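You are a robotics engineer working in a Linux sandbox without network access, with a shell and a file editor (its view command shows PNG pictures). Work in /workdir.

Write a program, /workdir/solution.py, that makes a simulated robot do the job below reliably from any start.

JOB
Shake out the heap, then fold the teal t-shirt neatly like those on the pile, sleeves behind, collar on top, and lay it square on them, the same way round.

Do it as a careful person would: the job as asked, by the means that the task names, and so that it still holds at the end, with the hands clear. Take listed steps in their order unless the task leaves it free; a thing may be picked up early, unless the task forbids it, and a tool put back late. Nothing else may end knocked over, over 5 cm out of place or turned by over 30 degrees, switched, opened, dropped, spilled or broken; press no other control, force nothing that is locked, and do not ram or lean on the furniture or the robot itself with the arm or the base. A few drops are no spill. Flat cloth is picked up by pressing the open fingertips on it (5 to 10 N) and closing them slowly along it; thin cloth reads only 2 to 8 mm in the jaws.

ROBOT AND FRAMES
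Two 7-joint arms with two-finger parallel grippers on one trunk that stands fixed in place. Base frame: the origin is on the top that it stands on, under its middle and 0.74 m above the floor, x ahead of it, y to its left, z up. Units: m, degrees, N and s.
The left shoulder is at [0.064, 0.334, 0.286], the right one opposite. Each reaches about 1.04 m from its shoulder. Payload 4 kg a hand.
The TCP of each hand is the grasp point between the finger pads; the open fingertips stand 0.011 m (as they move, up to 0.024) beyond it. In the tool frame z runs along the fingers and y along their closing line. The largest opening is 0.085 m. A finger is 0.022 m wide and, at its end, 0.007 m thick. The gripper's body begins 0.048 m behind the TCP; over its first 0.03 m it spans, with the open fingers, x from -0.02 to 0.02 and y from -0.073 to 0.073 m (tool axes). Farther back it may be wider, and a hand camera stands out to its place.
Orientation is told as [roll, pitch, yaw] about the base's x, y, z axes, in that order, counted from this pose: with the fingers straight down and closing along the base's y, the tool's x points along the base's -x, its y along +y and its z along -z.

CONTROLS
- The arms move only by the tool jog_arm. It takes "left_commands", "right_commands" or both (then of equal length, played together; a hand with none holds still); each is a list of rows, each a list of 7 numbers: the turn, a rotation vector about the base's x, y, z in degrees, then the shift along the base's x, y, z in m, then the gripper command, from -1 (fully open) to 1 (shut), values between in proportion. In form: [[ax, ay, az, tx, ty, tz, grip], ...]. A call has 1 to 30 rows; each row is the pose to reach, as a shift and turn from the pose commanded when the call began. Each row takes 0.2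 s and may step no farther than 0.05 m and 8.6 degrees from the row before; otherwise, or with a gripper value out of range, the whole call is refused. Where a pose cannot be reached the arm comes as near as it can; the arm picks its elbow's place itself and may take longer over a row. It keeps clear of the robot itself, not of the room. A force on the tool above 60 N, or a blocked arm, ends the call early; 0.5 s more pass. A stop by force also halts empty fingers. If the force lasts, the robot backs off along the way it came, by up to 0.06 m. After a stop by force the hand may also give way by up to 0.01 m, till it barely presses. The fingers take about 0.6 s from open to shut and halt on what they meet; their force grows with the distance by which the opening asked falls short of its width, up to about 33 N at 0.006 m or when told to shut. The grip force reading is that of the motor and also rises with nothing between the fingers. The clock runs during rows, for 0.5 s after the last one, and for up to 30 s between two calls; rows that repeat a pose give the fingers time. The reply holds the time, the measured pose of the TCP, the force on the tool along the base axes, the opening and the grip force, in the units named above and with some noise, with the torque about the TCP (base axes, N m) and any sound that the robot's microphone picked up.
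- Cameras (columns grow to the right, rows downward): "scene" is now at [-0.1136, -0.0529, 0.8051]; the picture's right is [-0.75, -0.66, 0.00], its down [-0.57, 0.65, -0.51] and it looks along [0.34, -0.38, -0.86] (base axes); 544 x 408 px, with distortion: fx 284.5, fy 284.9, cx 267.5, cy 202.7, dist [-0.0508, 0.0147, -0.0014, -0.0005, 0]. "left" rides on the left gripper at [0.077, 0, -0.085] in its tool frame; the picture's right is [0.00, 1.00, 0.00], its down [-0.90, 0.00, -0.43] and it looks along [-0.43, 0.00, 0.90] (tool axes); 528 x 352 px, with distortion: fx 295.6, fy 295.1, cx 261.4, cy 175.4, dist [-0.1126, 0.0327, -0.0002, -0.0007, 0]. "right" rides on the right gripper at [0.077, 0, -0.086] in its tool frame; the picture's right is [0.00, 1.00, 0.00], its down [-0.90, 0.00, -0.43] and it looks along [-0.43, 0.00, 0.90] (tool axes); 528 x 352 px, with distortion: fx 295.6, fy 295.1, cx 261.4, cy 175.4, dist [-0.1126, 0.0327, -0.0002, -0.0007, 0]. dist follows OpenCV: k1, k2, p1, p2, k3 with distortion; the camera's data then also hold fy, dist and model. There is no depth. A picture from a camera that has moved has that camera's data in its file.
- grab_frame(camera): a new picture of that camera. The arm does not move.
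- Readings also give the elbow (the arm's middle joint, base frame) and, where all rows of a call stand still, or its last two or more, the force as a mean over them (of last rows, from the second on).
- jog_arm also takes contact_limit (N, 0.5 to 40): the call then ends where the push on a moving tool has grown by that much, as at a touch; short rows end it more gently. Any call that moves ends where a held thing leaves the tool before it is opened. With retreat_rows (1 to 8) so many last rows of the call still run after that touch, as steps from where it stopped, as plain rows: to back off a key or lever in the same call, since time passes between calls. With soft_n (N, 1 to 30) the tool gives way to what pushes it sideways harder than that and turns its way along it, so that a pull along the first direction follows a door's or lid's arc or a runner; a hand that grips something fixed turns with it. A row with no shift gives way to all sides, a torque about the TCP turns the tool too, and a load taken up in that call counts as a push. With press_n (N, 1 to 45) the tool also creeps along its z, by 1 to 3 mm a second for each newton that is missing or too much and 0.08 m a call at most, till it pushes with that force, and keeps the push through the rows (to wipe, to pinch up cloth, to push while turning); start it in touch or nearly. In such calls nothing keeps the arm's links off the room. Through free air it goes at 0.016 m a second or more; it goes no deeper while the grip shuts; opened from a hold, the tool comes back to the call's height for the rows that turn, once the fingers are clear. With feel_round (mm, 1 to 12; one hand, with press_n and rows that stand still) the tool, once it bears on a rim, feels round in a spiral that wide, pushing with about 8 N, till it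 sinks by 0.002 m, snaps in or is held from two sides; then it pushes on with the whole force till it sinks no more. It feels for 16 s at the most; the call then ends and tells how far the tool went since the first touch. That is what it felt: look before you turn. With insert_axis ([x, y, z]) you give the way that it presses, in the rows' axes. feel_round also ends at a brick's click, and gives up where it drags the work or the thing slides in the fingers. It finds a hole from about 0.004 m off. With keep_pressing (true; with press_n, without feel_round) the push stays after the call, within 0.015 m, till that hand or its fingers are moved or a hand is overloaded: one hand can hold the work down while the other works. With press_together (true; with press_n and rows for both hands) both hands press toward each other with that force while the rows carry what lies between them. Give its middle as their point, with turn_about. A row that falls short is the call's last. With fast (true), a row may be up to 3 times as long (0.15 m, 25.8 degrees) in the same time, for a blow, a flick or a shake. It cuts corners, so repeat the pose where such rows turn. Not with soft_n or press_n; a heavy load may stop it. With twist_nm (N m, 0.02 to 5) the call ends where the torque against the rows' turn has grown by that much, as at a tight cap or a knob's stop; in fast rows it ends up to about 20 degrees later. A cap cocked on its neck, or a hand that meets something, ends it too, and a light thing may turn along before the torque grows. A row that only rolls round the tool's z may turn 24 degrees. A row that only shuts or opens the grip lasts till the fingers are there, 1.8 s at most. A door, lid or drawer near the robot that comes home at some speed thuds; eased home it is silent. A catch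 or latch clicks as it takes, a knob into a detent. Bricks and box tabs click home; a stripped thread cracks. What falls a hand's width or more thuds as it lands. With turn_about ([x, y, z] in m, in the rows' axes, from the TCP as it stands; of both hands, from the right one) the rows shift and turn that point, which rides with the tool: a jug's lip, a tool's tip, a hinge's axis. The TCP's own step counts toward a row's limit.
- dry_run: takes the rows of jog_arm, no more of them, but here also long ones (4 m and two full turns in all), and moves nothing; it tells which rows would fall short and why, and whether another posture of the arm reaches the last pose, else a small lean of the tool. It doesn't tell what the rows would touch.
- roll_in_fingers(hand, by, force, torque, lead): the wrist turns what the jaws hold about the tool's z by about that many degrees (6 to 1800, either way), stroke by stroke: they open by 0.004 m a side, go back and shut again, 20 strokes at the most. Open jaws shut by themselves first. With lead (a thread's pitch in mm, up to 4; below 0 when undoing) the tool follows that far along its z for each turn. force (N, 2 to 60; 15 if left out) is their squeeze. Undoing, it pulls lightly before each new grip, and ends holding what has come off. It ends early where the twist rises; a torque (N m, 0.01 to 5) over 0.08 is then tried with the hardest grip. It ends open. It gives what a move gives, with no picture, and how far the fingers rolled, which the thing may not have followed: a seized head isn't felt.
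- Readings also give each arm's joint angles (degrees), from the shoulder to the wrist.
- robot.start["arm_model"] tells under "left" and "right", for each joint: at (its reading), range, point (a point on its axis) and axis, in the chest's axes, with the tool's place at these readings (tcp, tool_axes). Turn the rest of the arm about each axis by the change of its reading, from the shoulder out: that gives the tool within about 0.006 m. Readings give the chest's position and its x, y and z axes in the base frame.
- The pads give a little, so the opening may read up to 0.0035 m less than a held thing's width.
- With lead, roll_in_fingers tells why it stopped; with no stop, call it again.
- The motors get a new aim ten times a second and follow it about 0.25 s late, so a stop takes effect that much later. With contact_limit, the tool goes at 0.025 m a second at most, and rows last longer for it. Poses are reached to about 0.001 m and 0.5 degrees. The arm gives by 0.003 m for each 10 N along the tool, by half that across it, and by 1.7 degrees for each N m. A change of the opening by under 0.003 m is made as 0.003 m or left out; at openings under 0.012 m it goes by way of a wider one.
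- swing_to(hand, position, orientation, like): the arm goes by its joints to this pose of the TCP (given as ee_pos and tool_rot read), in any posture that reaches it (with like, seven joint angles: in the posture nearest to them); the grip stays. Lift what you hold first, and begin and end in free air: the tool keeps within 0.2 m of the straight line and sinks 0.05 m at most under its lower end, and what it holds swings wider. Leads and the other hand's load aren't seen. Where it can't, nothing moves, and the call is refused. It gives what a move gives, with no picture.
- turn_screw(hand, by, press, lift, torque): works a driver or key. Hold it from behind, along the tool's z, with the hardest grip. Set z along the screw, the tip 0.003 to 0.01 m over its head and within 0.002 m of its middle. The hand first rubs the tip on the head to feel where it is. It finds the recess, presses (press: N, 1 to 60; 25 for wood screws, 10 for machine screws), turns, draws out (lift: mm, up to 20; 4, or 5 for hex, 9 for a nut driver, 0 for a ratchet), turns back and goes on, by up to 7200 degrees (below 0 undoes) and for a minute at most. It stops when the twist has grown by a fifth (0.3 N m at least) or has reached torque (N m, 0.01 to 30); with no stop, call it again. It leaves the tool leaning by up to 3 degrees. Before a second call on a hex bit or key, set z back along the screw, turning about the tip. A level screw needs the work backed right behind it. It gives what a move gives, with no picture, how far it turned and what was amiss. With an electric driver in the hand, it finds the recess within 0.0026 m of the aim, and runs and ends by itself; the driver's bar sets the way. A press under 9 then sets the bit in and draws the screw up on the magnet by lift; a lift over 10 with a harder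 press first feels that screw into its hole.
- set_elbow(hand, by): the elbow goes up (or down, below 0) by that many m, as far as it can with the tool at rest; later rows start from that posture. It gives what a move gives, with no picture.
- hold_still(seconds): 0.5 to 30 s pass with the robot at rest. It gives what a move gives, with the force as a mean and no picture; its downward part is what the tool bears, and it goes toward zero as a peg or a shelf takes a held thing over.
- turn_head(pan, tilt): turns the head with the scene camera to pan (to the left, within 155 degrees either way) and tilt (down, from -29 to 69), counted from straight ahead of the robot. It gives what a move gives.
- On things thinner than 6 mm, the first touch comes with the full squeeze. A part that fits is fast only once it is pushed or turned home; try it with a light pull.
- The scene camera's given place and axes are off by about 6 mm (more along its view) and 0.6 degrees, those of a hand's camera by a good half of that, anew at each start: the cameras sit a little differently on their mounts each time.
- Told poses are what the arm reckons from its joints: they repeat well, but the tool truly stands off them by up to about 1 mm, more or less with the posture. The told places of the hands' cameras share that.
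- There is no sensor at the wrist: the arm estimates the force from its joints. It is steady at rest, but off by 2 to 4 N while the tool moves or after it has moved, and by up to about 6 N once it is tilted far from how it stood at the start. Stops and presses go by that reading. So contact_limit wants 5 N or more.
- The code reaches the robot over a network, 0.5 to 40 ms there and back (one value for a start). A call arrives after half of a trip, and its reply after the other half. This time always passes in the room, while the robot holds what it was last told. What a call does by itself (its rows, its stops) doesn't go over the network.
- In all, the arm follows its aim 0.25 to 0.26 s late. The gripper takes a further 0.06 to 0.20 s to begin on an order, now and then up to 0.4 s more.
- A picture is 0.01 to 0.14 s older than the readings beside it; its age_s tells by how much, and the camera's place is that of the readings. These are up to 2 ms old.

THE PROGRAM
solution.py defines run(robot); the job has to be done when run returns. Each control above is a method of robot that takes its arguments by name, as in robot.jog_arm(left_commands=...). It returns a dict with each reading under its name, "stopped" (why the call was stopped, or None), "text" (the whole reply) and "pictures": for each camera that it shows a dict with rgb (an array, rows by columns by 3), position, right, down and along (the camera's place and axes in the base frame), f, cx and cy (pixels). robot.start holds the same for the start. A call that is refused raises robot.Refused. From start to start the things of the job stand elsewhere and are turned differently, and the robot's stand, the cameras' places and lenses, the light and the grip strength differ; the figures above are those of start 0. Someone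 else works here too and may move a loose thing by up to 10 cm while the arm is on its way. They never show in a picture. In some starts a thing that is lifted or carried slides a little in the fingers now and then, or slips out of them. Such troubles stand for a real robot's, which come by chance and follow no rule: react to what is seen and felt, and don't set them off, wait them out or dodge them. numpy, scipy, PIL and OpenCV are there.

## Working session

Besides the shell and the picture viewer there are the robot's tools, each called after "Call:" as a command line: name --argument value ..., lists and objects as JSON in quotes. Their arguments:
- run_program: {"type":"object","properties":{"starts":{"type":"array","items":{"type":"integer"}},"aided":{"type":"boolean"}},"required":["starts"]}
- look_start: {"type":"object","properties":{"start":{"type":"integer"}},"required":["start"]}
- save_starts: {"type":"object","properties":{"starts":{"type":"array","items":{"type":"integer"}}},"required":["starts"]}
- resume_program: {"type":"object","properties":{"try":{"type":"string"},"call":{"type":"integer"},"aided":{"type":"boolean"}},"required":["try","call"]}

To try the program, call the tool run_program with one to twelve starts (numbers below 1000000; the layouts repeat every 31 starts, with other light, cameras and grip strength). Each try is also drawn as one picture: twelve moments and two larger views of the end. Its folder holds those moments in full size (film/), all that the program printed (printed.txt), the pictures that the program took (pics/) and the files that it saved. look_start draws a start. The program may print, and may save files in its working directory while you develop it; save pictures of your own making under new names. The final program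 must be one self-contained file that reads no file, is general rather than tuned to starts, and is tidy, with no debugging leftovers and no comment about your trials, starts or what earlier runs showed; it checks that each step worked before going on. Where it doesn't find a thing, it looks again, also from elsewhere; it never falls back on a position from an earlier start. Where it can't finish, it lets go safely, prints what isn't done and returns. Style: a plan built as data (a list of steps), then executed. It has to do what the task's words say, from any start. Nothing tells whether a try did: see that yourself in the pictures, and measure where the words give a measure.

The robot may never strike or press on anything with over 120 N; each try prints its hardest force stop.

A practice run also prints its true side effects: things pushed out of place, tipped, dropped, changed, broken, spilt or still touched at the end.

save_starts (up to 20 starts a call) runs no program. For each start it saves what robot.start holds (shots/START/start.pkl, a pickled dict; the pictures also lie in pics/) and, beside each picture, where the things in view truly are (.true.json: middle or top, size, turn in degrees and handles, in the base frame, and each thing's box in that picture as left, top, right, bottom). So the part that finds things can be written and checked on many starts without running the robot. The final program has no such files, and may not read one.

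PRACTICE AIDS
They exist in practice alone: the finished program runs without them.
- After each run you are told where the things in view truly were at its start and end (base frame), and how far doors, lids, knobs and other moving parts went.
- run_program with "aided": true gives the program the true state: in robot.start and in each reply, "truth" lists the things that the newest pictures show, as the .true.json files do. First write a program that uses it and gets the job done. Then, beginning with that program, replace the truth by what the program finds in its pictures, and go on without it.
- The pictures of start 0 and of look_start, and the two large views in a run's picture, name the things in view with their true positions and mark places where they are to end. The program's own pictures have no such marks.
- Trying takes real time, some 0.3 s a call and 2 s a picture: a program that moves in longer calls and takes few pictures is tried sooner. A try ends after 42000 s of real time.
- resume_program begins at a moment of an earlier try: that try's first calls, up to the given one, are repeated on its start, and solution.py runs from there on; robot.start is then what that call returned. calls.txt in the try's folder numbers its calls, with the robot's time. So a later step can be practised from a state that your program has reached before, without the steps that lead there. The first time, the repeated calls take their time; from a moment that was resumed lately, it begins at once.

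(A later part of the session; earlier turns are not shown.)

```bash
cd /workdir/src; cat e_routes.py
```

```text
# ---------------------------------------------------------------- routes
# A flat shirt's frame has its origin at the neck, with s running to the hem.
# That of a folded one has it in the middle, with s running to the collar.

SHIRT_LENGTH = 0.43
HEM_HOLD, SLEEVE_HOLD, COLLAR_HOLD = 0.305, 0.43, 0.128     # between the hands, with the cloth taut
EASIEST = np.array([0.42, 0.0])             # the middle of what both hands reach
PINCH_GAP = 0.045
TIP_HEIGHT = 0.03                           # of the TCP, with the fingertips just clear
SLEEVE_AT, SLEEVE_BY_PILE = 0.11, 0.125     # s at which a sleeve is taken
SHOULDERS_OUT = 0.057, 0.067                # t at which a shoulder is taken, least and most
COLLAR_BEYOND = 0.027                       # how far the collar is carried past the hem
CARRY_OUT, CARRY_LEAN, CARRY_SPLAY = 0.06, 15, 0


def ground(pile, xy, margin=0.0):
    return pile.top if np.min(pile.outside(xy)) < margin else 0.0


def fingertips(xy, yaw, gap):
    return Frame(xy, yaw).at(0.0, np.array([-1, 1]) * (gap / 2 + 0.004))


def on_one_level(pile, xy, inward, gap):
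    """A pinch, moved along its closing line till it doesn't straddle the pile's edge."""
    for shift in sorted(np.arange(-0.01, 0.045, 0.005), key=abs):
        beside = pile.outside(fingertips(xy + shift * inward, bearing(inward) + 90, gap))
        if (beside > 0.016).all() or (beside < 0).all():
            return xy + shift * inward
    return xy


def pinch_keys(pile, xy, yaw, gap=PINCH_GAP, slack=0.0, thickness=0.0, slide=(0.0, 0.0)):
    low = ground(pile, fingertips(xy, yaw, gap), 0.012) + thickness + TIP_HEIGHT
    return [Key(lifted(xy + slide, z), yaw, gap, freedom='pinch', slack=slack, slide=np.array(slide))
            for z in (max(HOVER, low + 0.12), low)]


def release_keys(last, gap, away=(0.0, 0.0)):
    """Open the fingers, sweep the cloth's edge flat with them and rise."""
    opened = replace(last, gap=gap)
    return [opened] + [replace(opened, point=last.point + lifted(away, z))
                       for z in (0.0, HOVER - TIP_HEIGHT)]


def hold_keys(holds, step=0.045, turn=0):
    """Keys for both hands from rows of middle x, y, z, the way faced and the hands' distance."""
    keys = {hand: [] for hand in HANDS}
    for *middle, facing, distance in holds:
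        for hand, side in zip(HANDS, (0.5, -0.5)):
            point = middle + lifted(side * distance * heading(facing + 90), 0.0)
            keys[hand].append(Key(point, facing + 90 + turn, step=step))
    return keys


def blend(start, goal):
    """Holds that lead from one to another in short strides, turning the short way."""
    change = np.array(goal, float) - start
    change[3] = wrap(change[3])
    count = int(max(norm(change[:3]) / 0.16, abs(change[3]) / 40)) + 1
    return [start + change * (i + 1) / count for i in range(count)]


def clear_of_shoulders(hold, room=0.36):
    """A hold, moved out till neither hand is close to its own shoulder."""
    hold = np.array(hold)
    for hand, (key,) in hold_keys([hold]).items():
        out = key.point[:2] - SHOULDER[hand][:2]
        hold[:2] += max(room - norm(out), 0) * unit(out)
    return hold


def joined(*parts):
    return {hand: [key for part in parts for key in part[hand]] for hand in parts[0]}


def arch_keys(pile, first, goal, rise, lean, thickness=0.015, sweep=0.03):
    """Carry an edge over in an arch from a key, and let it go with the wrist leaning ahead."""
    start, keys = first.point[:2], []
    ahead, last = unit(goal - start), ground(pile, goal, 0.025) + thickness + TIP_HEIGHT
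    for share, up in ((0.08, 0.45), (0.3, 0.88), (0.55, 1.0), (0.82, 0.62), (1, 0)):
        z = first.point[2] + np.sqrt(share) * (last - first.point[2]) + up * rise
        keys.append(Key(lifted(start + share * (goal - start), z), first.yaw,
                        lean=share * lean * ahead, step=0.03))
    return keys + release_keys(keys[-1], 0.022, sweep * ahead)


@dataclass
class Lay:
    """Laying a hanging shirt down along a frame, from where its low end first touches."""
    frame: Frame
    forward: bool       # whether the hands move the way that they face
    drop: float         # how far the shirt hangs down
    run: float          # how far the hands travel
    width: float        # between the hands
    narrowed: float     # the most of that at the end
    on_pile: bool = False   # then the hands fold their corners in before they let go
    cost: float = 0.0

    def facing(self):
        return self.frame.angle + (0 if self.forward else 180)

    def turn(self):
        """Corners that are to be folded in are pinched along the hem, not across it."""
        return 90 * self.on_pile

    def lift_keys(self, grips, pile, slack):
        """Pinch two points (the left hand's first) and raise the shirt by them till it hangs."""
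        line = grips[0] - grips[1]
        slide = unit(line) * PINCH_GAP / 2 * self.on_pile
        apart = norm(line) - PINCH_GAP * self.on_pile
        raised = np.array([*np.mean(grips, 0), 0.15, bearing(line) - 90, apart])
        hang = [*self.frame.at(0.13), self.drop + 0.045, self.facing(), apart]
        pinches = {hand: pinch_keys(pile, xy, bearing(line) + self.turn(), slack=slack, slide=side * slide)
                   for hand, xy, side in zip(HANDS, grips, (-1, 1))}
        rising = {hand: [replace(track[0], slack=0.7 * slack)]
                  for hand, track in hold_keys([raised], turn=self.turn()).items()}
        return joined(pinches, rising, hold_keys(blend(raised, hang), turn=self.turn()))

    def lay_keys(self, pile, near=0.0):
        facing = near + wrap(self.facing() - near)
        last = 0.06 if self.narrowed < self.width else 0.037 + self.on_pile * (pile.top + 0.005)
        holds = [[*self.frame.at(0.0), self.drop + 0.04, facing, self.width]]
        for share in (0, 0.25, 0.5, 0.77, 1):
            height = (self.drop + 0.01) * (1 - share) + last * share ** 3
            width = self.width - max(self.width - self.narrowed, 0) * share ** 3
            holds.append([*self.frame.at(min(share * max(self.run, self.drop - 0.02), self.run)),
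                          height, facing, width])
        keys = hold_keys(holds, 0.04, self.turn())
        ahead = heading(self.frame.angle)
        for track in keys.values():
            for key in track:
                key.point[2] = max(key.point[2], ground(pile, key.point[:2], 0.03) + 0.037)
            if not self.on_pile:
                track[-2].lean, track[-1].lean = 15 * ahead, 30 * ahead
                track += release_keys(track[-1], 0.03, 0.025 * ahead)
        return self.with_tucks(keys, pile) if self.on_pile else keys

    def with_tucks(self, keys, pile):
        """Add keys that fold the held corners over onto the pile, one hand after the other."""
        for hand in HANDS:
            track, waiting = keys[hand], keys[other_hand(hand)]
            held = track[-1]
            side = np.sign(self.frame.of(held.point[:2])[1])
            outward = side * heading(self.frame.angle + 90)
            fold = arch_keys(pile, held, self.frame.at(self.run - 0.005, side * 0.03), rise=0.04, lean=30)
            track += fold + [replace(fold[-1], point=held.point + 0.14 * UP, lean=15 * outward)]
            waiting += [replace(waiting[-1], lean=-15 * outward)] * (len(fold) + 1)
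        return keys

    def route(self, grips, pile, slack):
        """The whole way from the pinch to letting go, and how many of its keys are the lift."""
        lift = self.lift_keys(grips, pile, slack)
        keys = joined(lift, self.lay_keys(pile, lift['left'][-1].yaw - 90 - self.turn()))
        return solve(keys, pile), len(lift['left'])


def side_tracks(flat, side, edges, pile, on_pile=False):
    """Fold a side onto the back by one or two points of its edge: rows of s, t and the crease's t."""
    tracks, gap, inward = [], 0.042, heading(flat.angle - 90 * side)
    pull, rise = (0.02, 0.075) if on_pile else (0.005, 0.05)
    for (s, out, crease), apart in zip(edges, (-pull, pull)):
        start = on_one_level(pile, flat.at(s, side * (out - 0.005)), inward, gap)
        way = max(2 * (side * flat.of(start)[1] - crease) - gap / 2, out - crease)
        goal = start + way * inward + apart * heading(flat.angle)
        keys = pinch_keys(pile, start, flat.angle, gap, slide=gap / 2 * inward)
        tracks.append(keys + arch_keys(pile, keys[-1], goal, min(rise, 0.7 * way), lean=35))
    return tracks


def half_tracks(flat, shoulders, pile, hem=None):
    """Fold the collar half onto the hem half by the shoulders, given as (s, t).

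    With no hem given, that half lies on the pile and is drawn back till the fold meets its edge.
    """
    tracks = []
    for s, t in shoulders:
        grip = s + 0.014
        keys = pinch_keys(pile, flat.at(grip, t), flat.angle + 90)
        if hem is None:
            free = pile.length + 0.006 - grip - PINCH_GAP / 2
            yaw = keys[0].yaw + wrap(pile.angle - flat.angle)
            back, up = (free + 0.042) * heading(55)
            keys += [Key(lifted(flat.at(grip + 0.02, t), pile.top + 0.12), yaw, step=0.03),
                     Key(lifted(pile.at(-pile.length / 2 - back, t), pile.top + TIP_HEIGHT + up), yaw, step=0.02)]
            goal, rise = pile.at(free + 0.007 - pile.length / 2, t), 0.03
        else:
            goal, rise = flat.at(hem + COLLAR_BEYOND - grip, t), 0.09
        tracks.append(keys + arch_keys(pile, keys[-1], goal, rise, lean=0, thickness=0.022, sweep=0.035))
    return tracks


def carry_tracks(folded, pile, deeper=0.0):
    """Lift the folded shirt by its fold and draw it over the pile, collar end first."""
    out, inset, length = min(CARRY_OUT, folded.width / 2 - 0.018), 0.02 + deeper, folded.length
    grip, top, apart = inset - length / 2, length + pile.top + 0.055, 2 * out + 0.006
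    first, last = pile.length / 2 + 0.015, inset + 0.008 - pile.length / 2
    holds = [np.array([*folded.at(grip + share * length), z, folded.angle, apart])
             for share, z in ((0.05, 0.45 * length), (0.3, top))]
    across = blend(holds[-1], [*pile.at(first), top, pile.angle, apart])
    holds += [clear_of_shoulders(hold) for hold in across[:-1]] + across[-1:]
    for s, z in ((first - 0.02, length - 0.01), (0.005, 0.64 * length), (last + 0.03, 0.08), (last, 0.042)):
        holds.append([*pile.at(s), pile.top + z, holds[-1][3], apart])
    tracks, back = [], -heading(pile.angle)
    for track, side in zip(hold_keys(holds, 0.03).values(), (1, -1)):
        keys = pinch_keys(pile, folded.at(grip, side * out), folded.angle + 90, 0.055, thickness=0.012)
        for key, share, splay in zip(track[-5:], (0, 0, 0.4, 0.8, 1), (1, 1, 1, 0.5, 0)):
            key.lean = share * CARRY_LEAN * back + splay * CARRY_SPLAY * side * heading(pile.angle + 90)
            key.stiff = 0.022
        tracks.append(keys + track + release_keys(track[-1], 0.03, 0.035 * back))
    return tracks


def push_track(pile, goal):
    """Slide the pile along its length to a goal, with the open fingertips behind its lowest shirt."""
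    way = np.sign(pile.of(goal.origin)[0])
    start, end = (box.at(-way * (box.length / 2 + room)) for box, room in ((pile, 0.035), (goal, 0.004)))
    behind = -way * heading(pile.angle)
    points = ([lifted(start + 0.02 * behind, HOVER)] + list(lifted(np.linspace(start, end, 4), 0.021))
              + [lifted(end + 0.02 * behind, 0.021), lifted(end + 0.05 * behind, HOVER)])
    return [Key(point, pile.angle, FULL_GAP, 25 * behind, 'pinch', step=0.025) for point in points]


# ---------------------------------------------------------------- where to do it

def mirrored(points):
    return np.array([(s, side * t) for s, t in points for side in (1, -1)])


NECK_AT = 0.035                             # from where the hands start to lay the shirt
FLAT_EDGE = np.array([(0, 0.055), (0.04, 0.13), (0.11, 0.215), (0.17, 0.2), (0.22, 0.16),
                      (0.29, 0.16), (0.36, 0.16), (0.42, 0.16)]) + [NECK_AT, 0]
FLAT_GRIPS = mirrored([(0.03, 0.07), (0.11, 0.215), (0.4, 0.15), (0.43, 0.07)]) + [NECK_AT, 0]
FOLDED_AT = 0.36                            # s of the middle of the folded shirt
FOLDED_EDGE = mirrored([(-0.115, 0.095), (0, 0.095), (0.115, 0.095), (0.115, 0)]) + [NECK_AT + FOLDED_AT, 0]
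SHAKEN_RUN, SHAKEN_END = 0.29, 0.34         # the hands' way, and their distance at its end
SHAKEN_EDGE = np.array([(0.0, 0.15), (0.04, 0.16), (0.12, 0.16), (0.2, 0.16), (SHAKEN_RUN, 0.17)])
SHAKEN_HEM = mirrored([(0.042, 0.152)])


class Places:
    """Frames all over the table, in rows that follow the pile, with what speaks against each."""

    def __init__(self, table, pile, edge, grips, forward, turn):
        ticks = np.arange(-45, 46) * 0.02
        origins = pile.at(ticks[:, None], ticks[None, :]).reshape(-1, 2)
        origins = origins[(table.outside(origins) < 0.02) & (origins[:, 0] > 0) & (norm(origins) < 0.8)]
        angles = wrap(pile.angle + np.arange(0, 360, 10))
        self.origins = np.repeat(origins, len(angles), 0)
        self.angles = np.tile(angles, len(origins))
        middle = Frame(self.origins, self.angles).at(edge[:, 0].mean())
        askew = np.abs(wrap(self.angles + (0 if forward else 180) - 0.5 * bearing(middle)))
        keep = (askew < turn) & (table.outside(middle) < -0.1) & (middle[:, 0] > 0.1)
        self.origins, self.angles = self.origins[keep], self.angles[keep]
        self.cloth, held = self.points(mirrored(np.vstack([edge, edge[1::2] / [1, 3]]))), self.points(grips)
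        reach = np.stack([norm(held - SHOULDER[hand][:2]) for hand in HANDS])
        s, t = Frame(self.origins[:, None], self.angles[:, None]).of(POSTS[:, :2])
        beside = np.max([np.abs(t) - np.interp(s, *edge.T), edge[0, 0] - s, s - edge[-1, 0]], 0)
        self.cost = ((askew[keep] / 70) ** 2 + (norm(middle[keep] - EASIEST) / 0.3) ** 2
                     + ramp(table.outside(self.cloth), -0.04, 0.04).sum(-1)
                     + 2 * ramp(beside - POSTS[:, 2], 0.05, -0.01).sum(-1)
                     + (ramp(reach, 0.3, 0.13) + ramp(reach, 0.55, 0.75)).min(0).sum(-1)
                     + 0.3 * ramp(reach, 0.6, 0.95).max(0).sum(-1)
                     + ramp(norm(held[..., None, :] - POSTS[:, :2]) - POSTS[:, 2], 0.13, 0.05).sum((-1, -2)))

    def points(self, local):
        return Frame(self.origins[:, None], self.angles[:, None]).at(*local.T)

    def best(self, count, apart):
        """Some of the cheapest frames that aren't much alike, with their costs."""
        cost, found = self.cost.copy(), []
        while len(found) < count and np.isfinite(cost).any():
            i = cost.argmin()
            found.append((Frame(self.origins[i], self.angles[i]), cost[i]))
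            cost[(norm(self.origins - self.origins[i]) < apart)
                 & (np.abs(wrap(self.angles - self.angles[i])) < 15)] = np.inf
        return found


def cheapest(candidates, cost_of):
    """The candidate with the least sum of its given and its worked out cost."""
    best, least = None, np.inf
    for candidate, cost in candidates:
        if cost + 2.5 < least:
            cost += cost_of(candidate, least - cost)
            if cost < least:
                best, least = candidate, cost
    return best, least


def plan_pile_place(pile):
    """Where both hands reach the pile: as it stands, or else drawn nearer along its length."""
    def effort(place, _):
        landing = [track[-8:] for track in carry_tracks(place, place)]
        pushes = [] if place is pile else [push_track(pile, place), push_track(place, pile)]
        return 2 * solve_either(landing, place).cost + sum(solve_either([push]).cost for push in pushes)
    nearer = [(replace(pile, origin=pile.at(-way)), 12 + 25 * way) for way in np.arange(0.1, 0.36, 0.05)]
    return cheapest([(pile, 0.0)] + nearer, effort)[0]


def frames_over_pile(pile):
    """Frames that put the hem half on the pile, with costs for being short of square on it."""
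    frames = []
    for short, aside, turn in itertools.product((0.045, 0.025, 0.005), (0.0, 0.012, -0.012), (0, -4, 4, -8, 8)):
        hem = Frame(pile.at(pile.length / 2 - short, 0.0), pile.angle + turn)
        frame = Frame(hem.at(-SHIRT_LENGTH, aside), hem.angle)
        posts = norm(frame.at(*FLAT_GRIPS.T)[:, None] - POSTS[:, :2]) - POSTS[:, 2]
        frames.append((frame, 8 + ((0.045 - short) / 0.025) ** 2 + (aside / 0.008) ** 2 + (turn / 2) ** 2
                       + 2 * ramp(posts, 0.07, 0.01).sum()))
    return sorted(frames, key=lambda pair: pair[1])[:14]


def plan_flat_lay(table, pile, place, forward):
    """Where to fold: clear of the pile if there is room, else with the hem half square on it."""
    def lay_at(frame):
        over = bool(pile.outside(frame.at(0.33)) < 0)
        return Lay(frame, forward, SHIRT_LENGTH, SHIRT_LENGTH, HEM_HOLD - 0.015 * over, np.inf, over)

    def effort(frame, enough):
        lay, flat = lay_at(frame), Frame(frame.at(NECK_AT), frame.angle)
        cost = solve(lay.lay_keys(pile), pile).cost
        shoulders = mirrored([(0.005, SHOULDERS_OUT[0])])
        edges = [(SLEEVE_BY_PILE, 0.19, 0.08)] if lay.on_pile else [(SLEEVE_AT, 0.21, 0.08), (0.39, 0.155, 0.09)]
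        later = [(half_tracks(flat, shoulders, pile, None if lay.on_pile else SHIRT_LENGTH), pile)]
        later += [(side_tracks(flat, side, edges, pile, lay.on_pile), pile) for side in (1, -1)]
        if not lay.on_pile:
            folded = replace(pile, origin=flat.at(FOLDED_AT), angle=flat.angle)
            later.append((carry_tracks(folded, place), place))
        for tracks, obstacle in later:
            if cost < enough:
                cost += 0.5 * min(solve_either(tracks, obstacle).cost, 10 * TOO_HARD)
        return cost

    places = Places(table, pile, FLAT_EDGE, FLAT_GRIPS, forward, 85)
    places.cost += (ramp(pile.outside(places.cloth).min(-1), 0.05, 0.02)
                    + ramp(place.outside(places.points(FOLDED_EDGE)).min(-1), 0.07, 0.04))
    frame, cost = cheapest(places.best(8, 0.03), effort)
    if forward and cost > 2 * TOO_HARD:
        frame, cost = min((frame, cost), cheapest(frames_over_pile(pile), effort), key=lambda pair: pair[1])
    return frame and replace(lay_at(frame), cost=cost)


def spreads(hem, face_up, flat_lays, pile, deeper=0.0):
    """The best way to take a hem by its corners and lay the shirt face down: cost, lay, route, count.

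    The corners are the left and the right one as seen from outside the shirt.
    """
    across = unit(hem[0] - hem[1])
    options, homes = [], np.array([SHOULDER[hand][:2] for hand in HANDS])
    for order in sorted(([0, 1], [1, 0]), key=lambda order: (norm(hem[order] - homes) ** 2).sum()):
        lay = flat_lays[face_up == (order[0] == 0)]
        if lay and lay.cost < min([option[0] for option in options] + [8 * TOO_HARD]):
            back, aside = (0.018, 0.005 + deeper) if lay.on_pile else (0.005 + deeper, 0.022)
            grips = hem + back * heading(bearing(across) - 90) + np.outer([-aside, aside], across)
            if lay.on_pile and face_up:     # the hem then doubles back under the fingers
                lay = replace(lay, drop=lay.drop - 0.025, run=lay.run - 0.035, cost=lay.cost + 2 * TOO_HARD)
            route, count = lay.route(grips[order], pile, 20)
            options.append((route.cost + lay.cost, lay, route, count))
    return min(options, key=lambda option: option[0], default=(np.inf, None, None, 0))


def plan_shaken_lay(table, pile, flat_lays):
    """Where to lay the shaken shirt so that its hem can be taken, whichever side is up."""
    candidates = []
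    for forward in (True, False):
        places = Places(table, pile, SHAKEN_EDGE, SHAKEN_HEM, forward, 110)
        hem = places.points(mirrored([(0.04, 0.16), (0.04, 0.08), (0.04, 0.0)])[:-1])
        ends = places.points(mirrored([(SHAKEN_RUN, SHAKEN_END / 2)])[::1 if forward else -1])
        reach = norm(ends - np.array([SHOULDER[hand][:2] for hand in HANDS]))
        places.cost += (ramp(pile.outside(hem), 0.09, 0.045).sum(-1)
                        + ramp(table.outside(hem), -0.06, 0.0).sum(-1)
                        + 0.4 * (pile.outside(places.cloth) < 0.04).sum(-1)
                        + 2 * (ramp(reach, 0.3, 0.13) + ramp(reach, 0.6, 0.8)).sum(-1))
        candidates += [(Lay(frame, forward, 0.31, SHAKEN_RUN, SLEEVE_HOLD, SHAKEN_END), cost)
                       for frame, cost in places.best(14, 0.1)]
    least = min(lay.cost for lay in flat_lays.values() if lay)
    faces = [False] if flat_lays[True].on_pile else [False, True]

    def effort(lay, enough):
        cost = solve(lay.lay_keys(pile), pile).cost
        for face_up in faces:
            if cost < enough:
                cost += (spreads(lay.frame.at(*SHAKEN_HEM.T), face_up, flat_lays, pile)[0] - least) / len(faces)
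        return cost

    lay, cost = cheapest(sorted(candidates, key=lambda pair: pair[1]), effort)
    return lay and replace(lay, cost=cost)
```

```bash
cd /workdir/src; cat f_steps.py g_plan.py
```

```text
# ---------------------------------------------------------------- the steps

STRETCH_FORCE = 5.0
SHAKE = [(0.1, -0.03), (-0.01, 0.005)] * 2 + [(0.0, 0.0)] * 3       # out and up, row by row
MOVED = 0.03
PRINT_AREA = 0.002          # of the print on a folded shirt, at the least
DOT_AREA = 0.0003           # this much of its lower dots shows that the front is up
PRINT_REACH = 0.24          # from the hem to just beyond the lowest dot
BODY = np.arange(0.23, 0.39, 0.02)          # s between the sleeves and the hem
CREASES = {1: (0.012, 0.012), -1: (0.024, 0.012)}   # inside the pile's edge: the carry opens them again


def bounds(points, margin):
    """Points round a cloud of points, a margin out from it."""
    ways = heading(np.arange(0, 360, 15))
    return points[(points @ ways.T).argmax(0)] + margin * ways


def collar_points(frame, s):
    """Where to take a shirt by its collar, which lies at s and points along the frame."""
    return [Corner(frame.at(s, side * COLLAR_HOLD / 2), -heading(frame.angle)) for side in (1, -1)]


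class Job:
    """What is known of the scene, and the steps that the plan is made of."""

    def __init__(self, robot):
        self.rig = Rig(robot)
        self.table = self.pile = self.pile_view = None
        self.home = None            # where the pile stood before it was drawn nearer
        self.place = None           # where it has to stand for both hands to reach it
        self.around = None          # points round the shirt, as last seen or laid
        self.shaken_lay = None      # where to lay it once it is shaken out
        self.flat_lays = {}         # where to lay it for folding, going forward or not
        self.view = None            # the newest view from above
        self.laid = None            # the frame along which it was last laid, from the hem
        self.flat = None            # the shirt's own frame, once it lies flat
        self.outline = None         # its edge, but for what the pile confuses
        self.folded = None          # its box, once it is folded
        self.taut = None            # how much of a hem's width it was last held by
        self.collar = None          # two points to take it by, should it have to be unfolded
        self.sleeves = None         # and two, should it have to be shaken out anew
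        self.shakes = 0
        self.on_pile = False        # whether its hem half lies on the pile
        self.deeper = 0.0           # how much farther in to pinch, after a miss

    # ---- looking

    def look(self, points, angle=0.0, height=CLOTH_HEIGHT, shun=None):
        hand = self.rig.stand_over(points, shun)
        middle = (points.min(0) + points.max(0)) / 2
        self.view = TopView(self.rig.picture(hand), Frame(middle, angle), height)
        return self.view, hand

    def survey(self):
        """Find the table and all teal cloth with the head's camera; gives points round the cloth."""
        rig = self.rig
        pan, tilt = rig.state['head pan, tilt']
        for turn in (None, 0, 50, -50, 100, -100):
            if turn is not None:
                rig.travel({hand: rig.rests(hand)[-1] for hand in HANDS})
                rig.call('turn_head', pan=float(np.clip(pan + turn, -150, 150)), tilt=tilt)
            picture = rig.picture('scene')
            view = TopView(picture, Frame(np.zeros(2), 0.0), 0.02, half=1.0, cell=0.005)
            cloth = np.any([np.zeros_like(view.clear)] + view.pieces(view.teal), 0)
            if view.area(cloth) > 0.025 and norm(np.ptp(view.xy[cloth], axis=0)) > 0.3:
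                self.table = self.table or find_table(picture)
                return bounds(view.xy[cloth], 0.04)
        raise Trouble("I can't see the heap and the pile")

    def folded_in(self, view, near):
        """The cells of the folded, printed shirt that lies nearest to a place."""
        found = [whole for whole in view.garments()
                 if view.area(whole & view.printed) > PRINT_AREA and view.area(whole) < 0.075]
        if not found:
            raise Trouble("I can't make out a folded shirt", 'find')
        return min(found, key=lambda whole: norm(view.xy[whole].mean(0) - near))

    def measure_pile(self, near):
        """Find the pile's edges from above and, the first time, its height by touch."""
        view, _ = self.look(ring(near, 0.19), height=0.03)
        near = view.xy[self.folded_in(view, near)].mean(0)
        top = self.pile.top if self.pile else self.rig.feel_height(near)
        if top < 0.01:
            raise Trouble("the pile isn't where I saw it", 'find')
        view = TopView(view.picture, view.frame, 0.7 * top)
        whole = self.folded_in(view, near)
        to_collar = view.xy[whole].mean(0) - view.xy[whole & view.printed].mean(0)
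        self.pile = replace(fit_box(view.outline(whole), bearing(to_collar), 20), top=top)
        self.pile_view = TopView(view.picture, self.pile, top, half=0.13)

    def shirt_in(self, view):
        """The loose shirt's cells, with those of the pile if it touches that."""
        pile = view.covered_by(self.pile, 0.012)
        parts = [part for part in view.pieces(view.cloth) if view.area(part & ~pile) > 0.004]
        if not parts:
            raise Trouble("I can't see the shirt", 'find')
        return parts[0]

    def look_at_shirt(self, angle=0.0, height=CLOTH_HEIGHT):
        """A view of the whole shirt, taken anew from elsewhere if some of its edge is hidden."""
        shun, looks = None, []
        for allowed in (0.04, 0.08, 1):
            view, hand = self.look(self.around, angle, height, shun)
            shirt = self.shirt_in(view)
            loose = shirt & ~view.covered_by(self.pile, 0.012)
            self.around = bounds(view.xy[shirt if self.on_pile else loose], 0.03)
            rim = view.morph(loose, cv2.MORPH_DILATE, 0.006) & ~view.morph(shirt, cv2.MORPH_DILATE, 0.002)
            looks.append(((~view.clear[rim]).mean(), view, shirt))
            if looks[-1][0] < allowed:
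                break
            shun = hand if shun is None else None
        _, view, shirt = min(looks, key=lambda look: look[0])
        outline = view.outline(shirt)
        self.view, self.outline = view, outline[~view.sample(view.covered_by(self.pile, 0.01), outline)]
        return view, shirt

    def front_is_up(self, view, shirt, hem):
        """Whether the print's lower dots show where they can't be the pile's; s runs from the hem."""
        s, t = hem.of(view.xy)
        own = ~view.covered_by(self.pile, 0.03) | (s < PRINT_REACH) & (np.abs(t) < 0.1)
        return view.area(view.lower_print & shirt & own) > DOT_AREA

    def out(self, side, station):
        """How far the flat shirt's edge lies from its axis."""
        s, t = self.flat.of(self.outline)
        return farthest(side * t, s, station)

    def middles(self, stations):
        """Points midway between the shirt's sides."""
        t = np.array([(self.out(1, s) - self.out(-1, s)) / 2 for s in stations])
        if np.isfinite(t).sum() < 2:
            raise Trouble("I can't make out the shirt's sides", 'unfold')
        return self.flat.at(stations, t)[np.isfinite(t)]

    def align(self, points):
        """Run the shirt's axis through some points, and start it at the collar."""
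        s, t = self.flat.of(points)
        slope = np.mean((s - s.mean()) * t) / (s.var() + 0.0005)
        axis = Frame(self.flat.at(s.mean(), t.mean()), self.flat.angle + np.degrees(np.arctan(slope)))
        self.flat = Frame(axis.at(axis.of(self.outline)[0].min()), axis.angle)

    def align_strip(self):
        if self.on_pile:
            self.align(np.vstack([self.middles(np.arange(0.05, 0.15, 0.02))] + [self.laid.origin] * 2))
        else:
            self.align(self.middles(np.arange(0.05, 0.39, 0.02)))

    def sleeve_tips(self, frame):
        """The outermost points near the collar of a shirt whose hem lies along a frame."""
        s, t = frame.of(self.outline)
        return [Corner(self.outline[np.argmax(side * t - 0.5 * s - (s > s.min() + 0.2))],
                       heading(frame.angle - 70 * side)) for side in (1, -1)]

    def hem_at(self, side, least):
        """How far along the shirt one of its hem's corners lies."""
        s, t = self.flat.of(self.outline)
        return s[np.argmax(np.where(side * t > least, s + side * t, -1))]

    def shift_under(self, hand, xy):
        """By about how much the cloth round a point lies otherwise than in the last view."""
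        then = self.view
        now = TopView(self.rig.picture(hand), Frame(xy, 0.0), then.height, half=0.1)
        seen = now.clear & then.sample(then.clear & ~then.covered_by(self.pile, 0.02), now.xy)
        differ = (now.teal != then.sample(then.teal, now.xy)) & seen & ~now.covered_by(self.pile, 0.02)
        return 2 * now.cell * ndimage.distance_transform_edt(differ)[norm(now.xy - xy) < 0.04].max()

    def free_corners(self, view, shirt):
        beside = ~view.covered_by(self.pile, 0.02)
        return [corner for corner in corners(view.outline(shirt)) if view.sample(beside, corner.point)]

    # ---- handling

    def hold(self):
        """The middle between the hands, the way that they face and their distance."""
        left, right = (self.rig.pose(hand)[:3] for hand in HANDS)
        return np.array([*(left + right) / 2, bearing(left - right) - 90, norm(left - right)])

    def route_on(self, keys):
        """A route that goes on from where the hands are, with the cameras on the same sides."""
        for hand, track in keys.items():
            pose = self.rig.pose(hand)
            turn = 180 * round((pose[3] - track[0].yaw) / 180)
            here = Key(pose[:3], pose[3], lean=pose[4:], freedom='fixed')
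            keys[hand] = [here] + [replace(key, yaw=key.yaw + turn) for key in track]
        return solve(keys, self.pile, turns=(0,))

    def stretch(self, lay):
        """Draw the hands apart till the cloth is taut; gives the hold."""
        for attempt in range(4):
            hold = self.hold()
            wider = hold_keys([[*hold[:4], lay.width + 0.1]], turn=lay.turn())
            self.rig.play(self.rig.rows(self.route_on(wider), 1), contact_limit=STRETCH_FORCE)
            self.check_hold(HANDS, 'drawn taut')
            if self.hold()[4] > 0.93 * lay.width or attempt and self.hold()[4] < hold[4] + 0.012:
                break
        return self.hold()

    def check_hold(self, hands, when):
        if not all(self.rig.holds(hand) for hand in hands):
            raise Trouble(f'the shirt slipped out as it was {when}', 'shake')

    def shake(self, hold, slack):
        rows, frame = {}, Frame(np.zeros(2), hold[3])
        way = np.sign(frame.of(EASIEST - hold[:2])[0]) or 1.0
        for hand, inward in zip(HANDS, (-slack / 2, slack / 2)):
            moves = [lifted(frame.at(way * out, inward), up) for out, up in SHAKE]
            rows[hand] = np.r_[self.rig.pose(hand), 0] + np.pad(moves, ((0, 0), (0, 4)))
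        self.rig.arrive(rows, fast=True)
        self.check_hold(HANDS, 'shaken')

    def grasp(self, route, firm=True):
        """Go over a route's pinches, see that the cloth is still there and take it."""
        self.rig.approach(route)
        for hand, keys in route.keys.items():
            if self.shift_under(hand, keys[1].point[:2]) > MOVED:
                raise Trouble('the shirt has been moved', 'find')
        self.rig.pinch(route, firm)

    def shake_and_lay(self, lay, route, lift_count):
        """Pick the shirt up by two points, draw it taut, shake it and lay it down."""
        rig = self.rig
        self.grasp(route)
        self.laid, self.on_pile, self.collar, self.sleeves = lay.frame, False, None, None
        self.around = bounds(lay.frame.at(*mirrored(FLAT_EDGE * [lay.run / SHIRT_LENGTH, 1]).T), 0.04)
        rig.follow(route, 2, lift_count)
        rig.raise_elbows()
        hold = self.stretch(lay)
        for _ in range(1 if hold[4] > 0.25 else 2):
            self.shake(hold, 0.012)
        lay = replace(lay, width=hold[4] - 0.008)
        rig.follow(self.route_on(lay.lay_keys(self.pile, hold[3])), 1)
        return hold[4]

    def shake_by(self, corners, lay):
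        grips = np.array([corner.point + (0.022 + self.deeper) * corner.inward for corner in corners])
        route, count = min((lay.route(order, self.pile, 60) for order in (grips, grips[::-1])),
                           key=lambda option: option[0].cost)
        self.shake_and_lay(lay, route, count)

    def run_tracks(self, tracks, firm=True):
        route = solve_either(tracks, self.pile)
        self.grasp(route, firm)
        self.rig.follow(route, 2)

    def push_pile(self, goal):
        route = solve_either([push_track(self.pile, goal)])
        self.rig.approach(route)
        self.rig.follow(route, 1)
        self.pile = replace(self.pile, origin=self.pile.at(self.pile.of(goal.origin)[0]))

    def let_go(self):
        """Put down what the hands hold, open them and raise them clear of the cloth."""
        rig = self.rig
        holding = [hand for hand in HANDS if rig.holds(hand)]
        keys = {}
        for hand in HANDS:
            pose = rig.pose(hand)
            here = Key(pose[:3], pose[3], max(rig.gap[hand], 0.035), pose[4:])
            keys[hand] = [replace(here, point=lifted(pose[:2], max(pose[2], HOVER)))] * 4
            if hand in holding:
                low = replace(here, point=lifted(pose[:2], min(pose[2], 0.1)), gap=0.0)
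                keys[hand] = [low] + release_keys(low, 0.035)
        rig.play(rig.rows(self.route_on(keys), 1))
        if holding:
            self.around = ring(np.mean([rig.pose(hand)[:2] for hand in holding], 0), 0.3)

    # ---- steps

    def rest(self):
        if not self.rig.travel({hand: self.rig.rests(hand)[2] for hand in HANDS}):
            raise Trouble("the arms don't get to their rests")

    def calibrate(self):
        points = self.survey()
        for hand in HANDS:
            home = SHOULDER[hand][:2]
            out = points[np.argmin(np.abs(norm(points - home) - 0.4) + 0.5 * norm(points - points.mean(0)))] - home
            self.rig.calibrate(hand, home + np.clip(norm(out), 0.36, 0.44) * unit(out))

    def find(self):
        view, _ = self.look(self.survey(), height=0.03)
        whole = self.folded_in(view, self.pile.origin if self.pile else view.frame.origin)
        self.measure_pile(view.xy[whole].mean(0))
        self.collar = self.sleeves = None
        self.around = bounds(view.xy[self.shirt_in(view) & ~view.covered_by(self.pile, 0.025)], 0.04)
        self.place = plan_pile_place(self.pile)
        self.flat_lays = {forward: plan_flat_lay(self.table, self.pile, self.place, forward)
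                          for forward in (True, False)}
        self.shaken_lay = any(self.flat_lays.values()) and plan_shaken_lay(self.table, self.pile, self.flat_lays)
        if not self.shaken_lay:
            raise Trouble('there is no room to spread the shirt')

    def unfold(self):
        lay = replace(self.shaken_lay, drop=SHIRT_LENGTH - 0.01, width=COLLAR_HOLD)
        self.shake_by(self.collar, lay)
        self.look_at_shirt(lay.frame.angle)
        self.sleeves = self.sleeve_tips(Frame(lay.frame.origin, lay.frame.angle + 180))

    def shake_out(self):
        grips = self.sleeves
        if grips is None or self.deeper > 0.02:
            pairs = sorted(itertools.combinations(self.free_corners(*self.look_at_shirt()), 2),
                           key=lambda pair: -norm(pair[0].point - pair[1].point))
            if not pairs:
                raise Trouble("I can't see two corners to take the shirt by", 'find')
            grips = pairs[0]
        self.shake_by(grips, replace(self.shaken_lay, drop=0.39) if self.shakes else self.shaken_lay)
        self.shakes += 1

    def spread(self):
        view, shirt = self.look_at_shirt(self.laid.angle)
        if view.area(view.covered_by(self.pile, -0.02) & view.clear & ~view.cloth) > 0.0045:
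            raise Trouble('the pile has been moved', 'find')
        s, t = self.laid.of(self.outline)
        low = s < s.min() + 0.12
        hem = np.array([self.outline[low][np.argmax(side * t[low] - 1.3 * s[low])] for side in (1, -1)])
        if not 0.15 < norm(hem[0] - hem[1]) < 0.37:
            raise Trouble("the hem doesn't lie out straight", 'shake')
        face_up = self.front_is_up(view, shirt, Frame(hem.mean(0), bearing(hem[0] - hem[1]) - 90))
        _, lay, route, count = spreads(hem, face_up, self.flat_lays, self.pile, self.deeper)
        if not lay:
            raise Trouble('the hem lies where the hands cannot get at it', 'shake')
        self.taut = self.shake_and_lay(lay, route, count) / lay.width
        self.flat, self.laid = lay.frame, Frame(lay.frame.at(lay.run), lay.frame.angle + 180)
        self.on_pile = lay.on_pile

    def measure_flat(self):
        view, shirt = self.look_at_shirt(self.flat.angle)
        self.sleeves = self.sleeve_tips(self.flat)
        self.align(self.flat.at(BODY))
        for _ in range(2):
            lower = [self.laid.origin] * 3 if self.on_pile else self.middles(BODY)
            self.align(np.vstack([[find_neck(self.outline, self.flat)] * 3, lower]))
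        widths = np.array([self.out(1, s) + self.out(-1, s) for s in (0.06, 0.12, 0.25, 0.3, 0.36)])
        if self.on_pile:
            length, least = self.flat.of(self.laid.origin)[0] + 0.06, [0.18, 0.27, 0, 0, 0]
        else:
            length, least = np.mean([self.hem_at(side, 0.1) for side in (1, -1)]), [0.22, 0.31, 0.27, 0.27, 0.26]
        if length < 0.38 or (widths < least).any() or abs(self.taut - 1) > 0.11:
            raise Trouble("the shirt doesn't lie flat", 'shake')
        s, t = self.flat.of(view.xy)
        if view.area(view.printed & shirt & (s < 0.22) & (np.abs(t) < 0.1)) > PRINT_AREA / 2:
            raise Trouble('the shirt lies face up', 'shake' if self.on_pile else 'spread')

    def edge(self, side, station, crease):
        """Where a side's edge can be pinched on the table, and the crease to fold it about."""
        out = np.nan_to_num(self.out(side, station), nan=0.13)
        outs = np.arange(0.1, out, 0.001)
        held = max(outs[self.table.outside(self.flat.at(station, side * outs)) < -0.018], default=0.1)
        return station, held - self.deeper, crease

    def fold_side(self, side):
        half = self.pile.width / 2
        if self.on_pile:
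            tucked = np.nan_to_num(max(0.19 - self.out(side, SLEEVE_BY_PILE), 0))
            edges = [self.edge(side, SLEEVE_BY_PILE, half - 0.015 - tucked / 2)]
        else:
            hem, edges = self.hem_at(side, 0.1), []
            for s, seen_at, inset, other in zip((SLEEVE_AT, hem - 0.018), (0.18, hem - 0.038),
                                                CREASES[side], CREASES[-side]):
                wide = self.out(-side, seen_at) - (half - other)        # the other side, if it is folded
                edges.append(self.edge(side, s, half - inset - (0.7 * wide if abs(wide) < 0.035 else 0.0)))
        self.run_tracks(side_tracks(self.flat, side, edges, self.pile, self.on_pile), firm=False)
        self.collar = collar_points(Frame(self.flat.origin, self.flat.angle + 180), 0.0)
        self.look_at_shirt(self.flat.angle)

    def trim(self):
        """Tuck in what still sticks out beyond the strip's sides."""
        half, stations = self.pile.width / 2, np.arange(0.04, 0.16 if self.on_pile else 0.42, 0.01)
        for _ in range(2):
            if not self.on_pile:
                self.align(self.middles(BODY))
            out, side, station = max((np.nan_to_num(self.out(side, s)), side, s)
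                                     for side in (1, -1) for s in stations)
            spare = 0.006 * self.on_pile
            if out < half + 0.01 + spare:
                return
            edge = self.edge(side, station, half - 0.015 + spare)
            self.run_tracks(side_tracks(self.flat, side, [edge], self.pile), firm=False)
            self.look_at_shirt(self.flat.angle)

    def fold_half(self):
        self.align_strip()
        s, t = self.flat.of(self.outline)
        shoulders = []
        for side in (1, -1):
            edge = np.nan_to_num(self.out(side, 0.05), nan=1)
            out = min(np.clip(edge - 0.014, *SHOULDERS_OUT), edge - 0.004)
            shoulders.append((s[np.abs(t - side * out) < 0.003].min() + self.deeper / 2, side * out))
        hem = None if self.on_pile else np.mean([self.hem_at(side, 0.04) for side in (1, -1)])
        self.run_tracks(half_tracks(self.flat, shoulders, self.pile, hem))
        self.around = ring(self.pile.origin if self.on_pile else self.flat.at(FOLDED_AT), 0.17)
        self.collar = None

    def fetch_pile(self):
        """See where the pile stands now, and draw it nearer if one hand can't reach it there."""
        before = self.pile
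        self.measure_pile(before.origin)
        if norm(self.pile.origin - before.origin) > MOVED:
            self.place = plan_pile_place(self.pile)
        if abs(self.pile.of(self.place.origin)[0]) > 0.04:
            self.home = self.home or self.pile
            self.push_pile(self.place)
            self.measure_pile(self.pile.origin)

    def measure_folded(self):
        view, _ = self.look_at_shirt(self.flat.angle, 0.018)
        outline = view.outline(self.folded_in(view, self.flat.at(FOLDED_AT)))
        box = fit_box(outline, self.flat.angle)
        self.collar = collar_points(box, box.length / 2)
        if abs(box.length - self.pile.length - 0.004) > 0.027 or not -0.05 < box.width - self.pile.width < 0.01:
            raise Trouble("it hasn't come out the size of those on the pile", 'unfold')
        s, t = box.of(outline)
        left, right = (np.percentile(side * t[s < -box.length / 4], 92) for side in (1, -1))
        self.folded = replace(box, origin=box.at(0.0, (left - right) / 2), width=left + right)

    def stack(self):
        self.run_tracks(carry_tracks(self.folded, self.pile, self.deeper), firm=False)

    def check_stack(self):
        pile = self.pile
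        self.around, self.on_pile = ring(pile.origin, 0.19), True
        self.collar = collar_points(pile, pile.length / 2 - 0.005)
        view, _ = self.look(self.around, pile.angle, pile.top + 0.018)
        overhang = pile.outside(view.outline(self.folded_in(view, pile.origin))).max()
        top, misfit = view.locate(self.pile_view, pile)
        along, aside = pile.of(top.origin)
        faults = {'something sticks out': overhang / 0.024,
                  "it lies off the pile's edges": max(abs(along) / 0.027, abs(aside) / 0.033),
                  'it lies askew': abs(wrap(top.angle - pile.angle)) / 14,
                  "it isn't smooth": misfit / 0.3}
        worst = max(faults, key=faults.get)
        if faults[worst] > 1:
            raise Trouble(worst, 'unfold')

    def return_pile(self):
        for _ in range(2):
            if self.home is None or abs(self.pile.of(self.home.origin)[0]) < 0.04:
                return
            self.push_pile(self.home)
            view, _ = self.look(ring(self.pile.origin, 0.19), self.pile.angle, self.pile.top)
            self.pile = replace(self.pile, origin=view.xy[self.folded_in(view, self.pile.origin)].mean(0))


# ---------------------------------------------------------------- the plan

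@dataclass
class Step:
    name: str
    aim: str
    action: object
    fallback: str               # the step to go back to, unless the trouble names another
    arguments: tuple = ()
    needed: object = bool       # whether the job, as it stands, calls for the step


def beside_pile(job):
    """Where there is no room beside it, the shirt is folded on the pile itself."""
    return not job.on_pile


PLAN = [
    Step('ready', 'bring the arms into their working posture', Job.rest, 'cameras'),
    Step('cameras', "find how the hands' cameras sit", Job.calibrate, 'find'),
    Step('find', 'find the heap and the pile', Job.find, 'find'),
    Step('unfold', 'undo a fold that went wrong', Job.unfold, 'shake', needed=lambda job: job.collar),
    Step('shake', 'shake out the heap', Job.shake_out, 'shake'),
    Step('room', 'have the pile where it stood', Job.return_pile, 'spread', needed=lambda job: job.home),
    Step('spread', 'lay the shirt out face down', Job.spread, 'shake'),
    Step('measure', 'see that it lies flat', Job.measure_flat, 'shake'),
    Step('left side', 'fold one side and its sleeve onto the back', Job.fold_side, 'measure', (1,)),
    Step('right side', 'fold the other side onto the back', Job.fold_side, 'unfold', (-1,)),
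    Step('trim', 'tuck in what sticks out', Job.trim, 'half'),
    Step('half', 'fold it in half, collar on top', Job.fold_half, 'unfold'),
    Step('fetch', 'have the pile within reach of both hands', Job.fetch_pile, 'fetch', needed=beside_pile),
    Step('size', "see that it has the pile's size", Job.measure_folded, 'unfold', needed=beside_pile),
    Step('stack', 'lay it square on the pile', Job.stack, 'size', needed=beside_pile),
    Step('check', 'see that it lies square on the pile', Job.check_stack, 'unfold'),
    Step('return', 'leave the pile where it stood', Job.return_pile, 'return', needed=lambda job: job.home),
    Step('clear', 'take the hands away', Job.rest, 'clear'),
]
MOST_SETBACKS = 12


def run(robot):
    job, names = Job(robot), [step.name for step in PLAN]
    index = setbacks = 0
    while index < len(PLAN):
        step = PLAN[index]
        try:
            if step.needed(job):
                step.action(job, *step.arguments)
            index, job.deeper = index + 1, 0.0
        except Trouble as trouble:
            setbacks += 1
            with suppress(Trouble):
                job.let_go()
            if setbacks > MOST_SETBACKS:
                with suppress(Trouble):
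                    job.return_pile()
                print(f'Giving up, as {trouble}. Not done:', '; '.join(s.aim for s in PLAN[index:]))
                return
            if isinstance(trouble, Missed) and job.deeper < 0.03:
                job.deeper += 0.012
            else:
                index, job.deeper = names.index(trouble.then or step.fallback), 0.0
```

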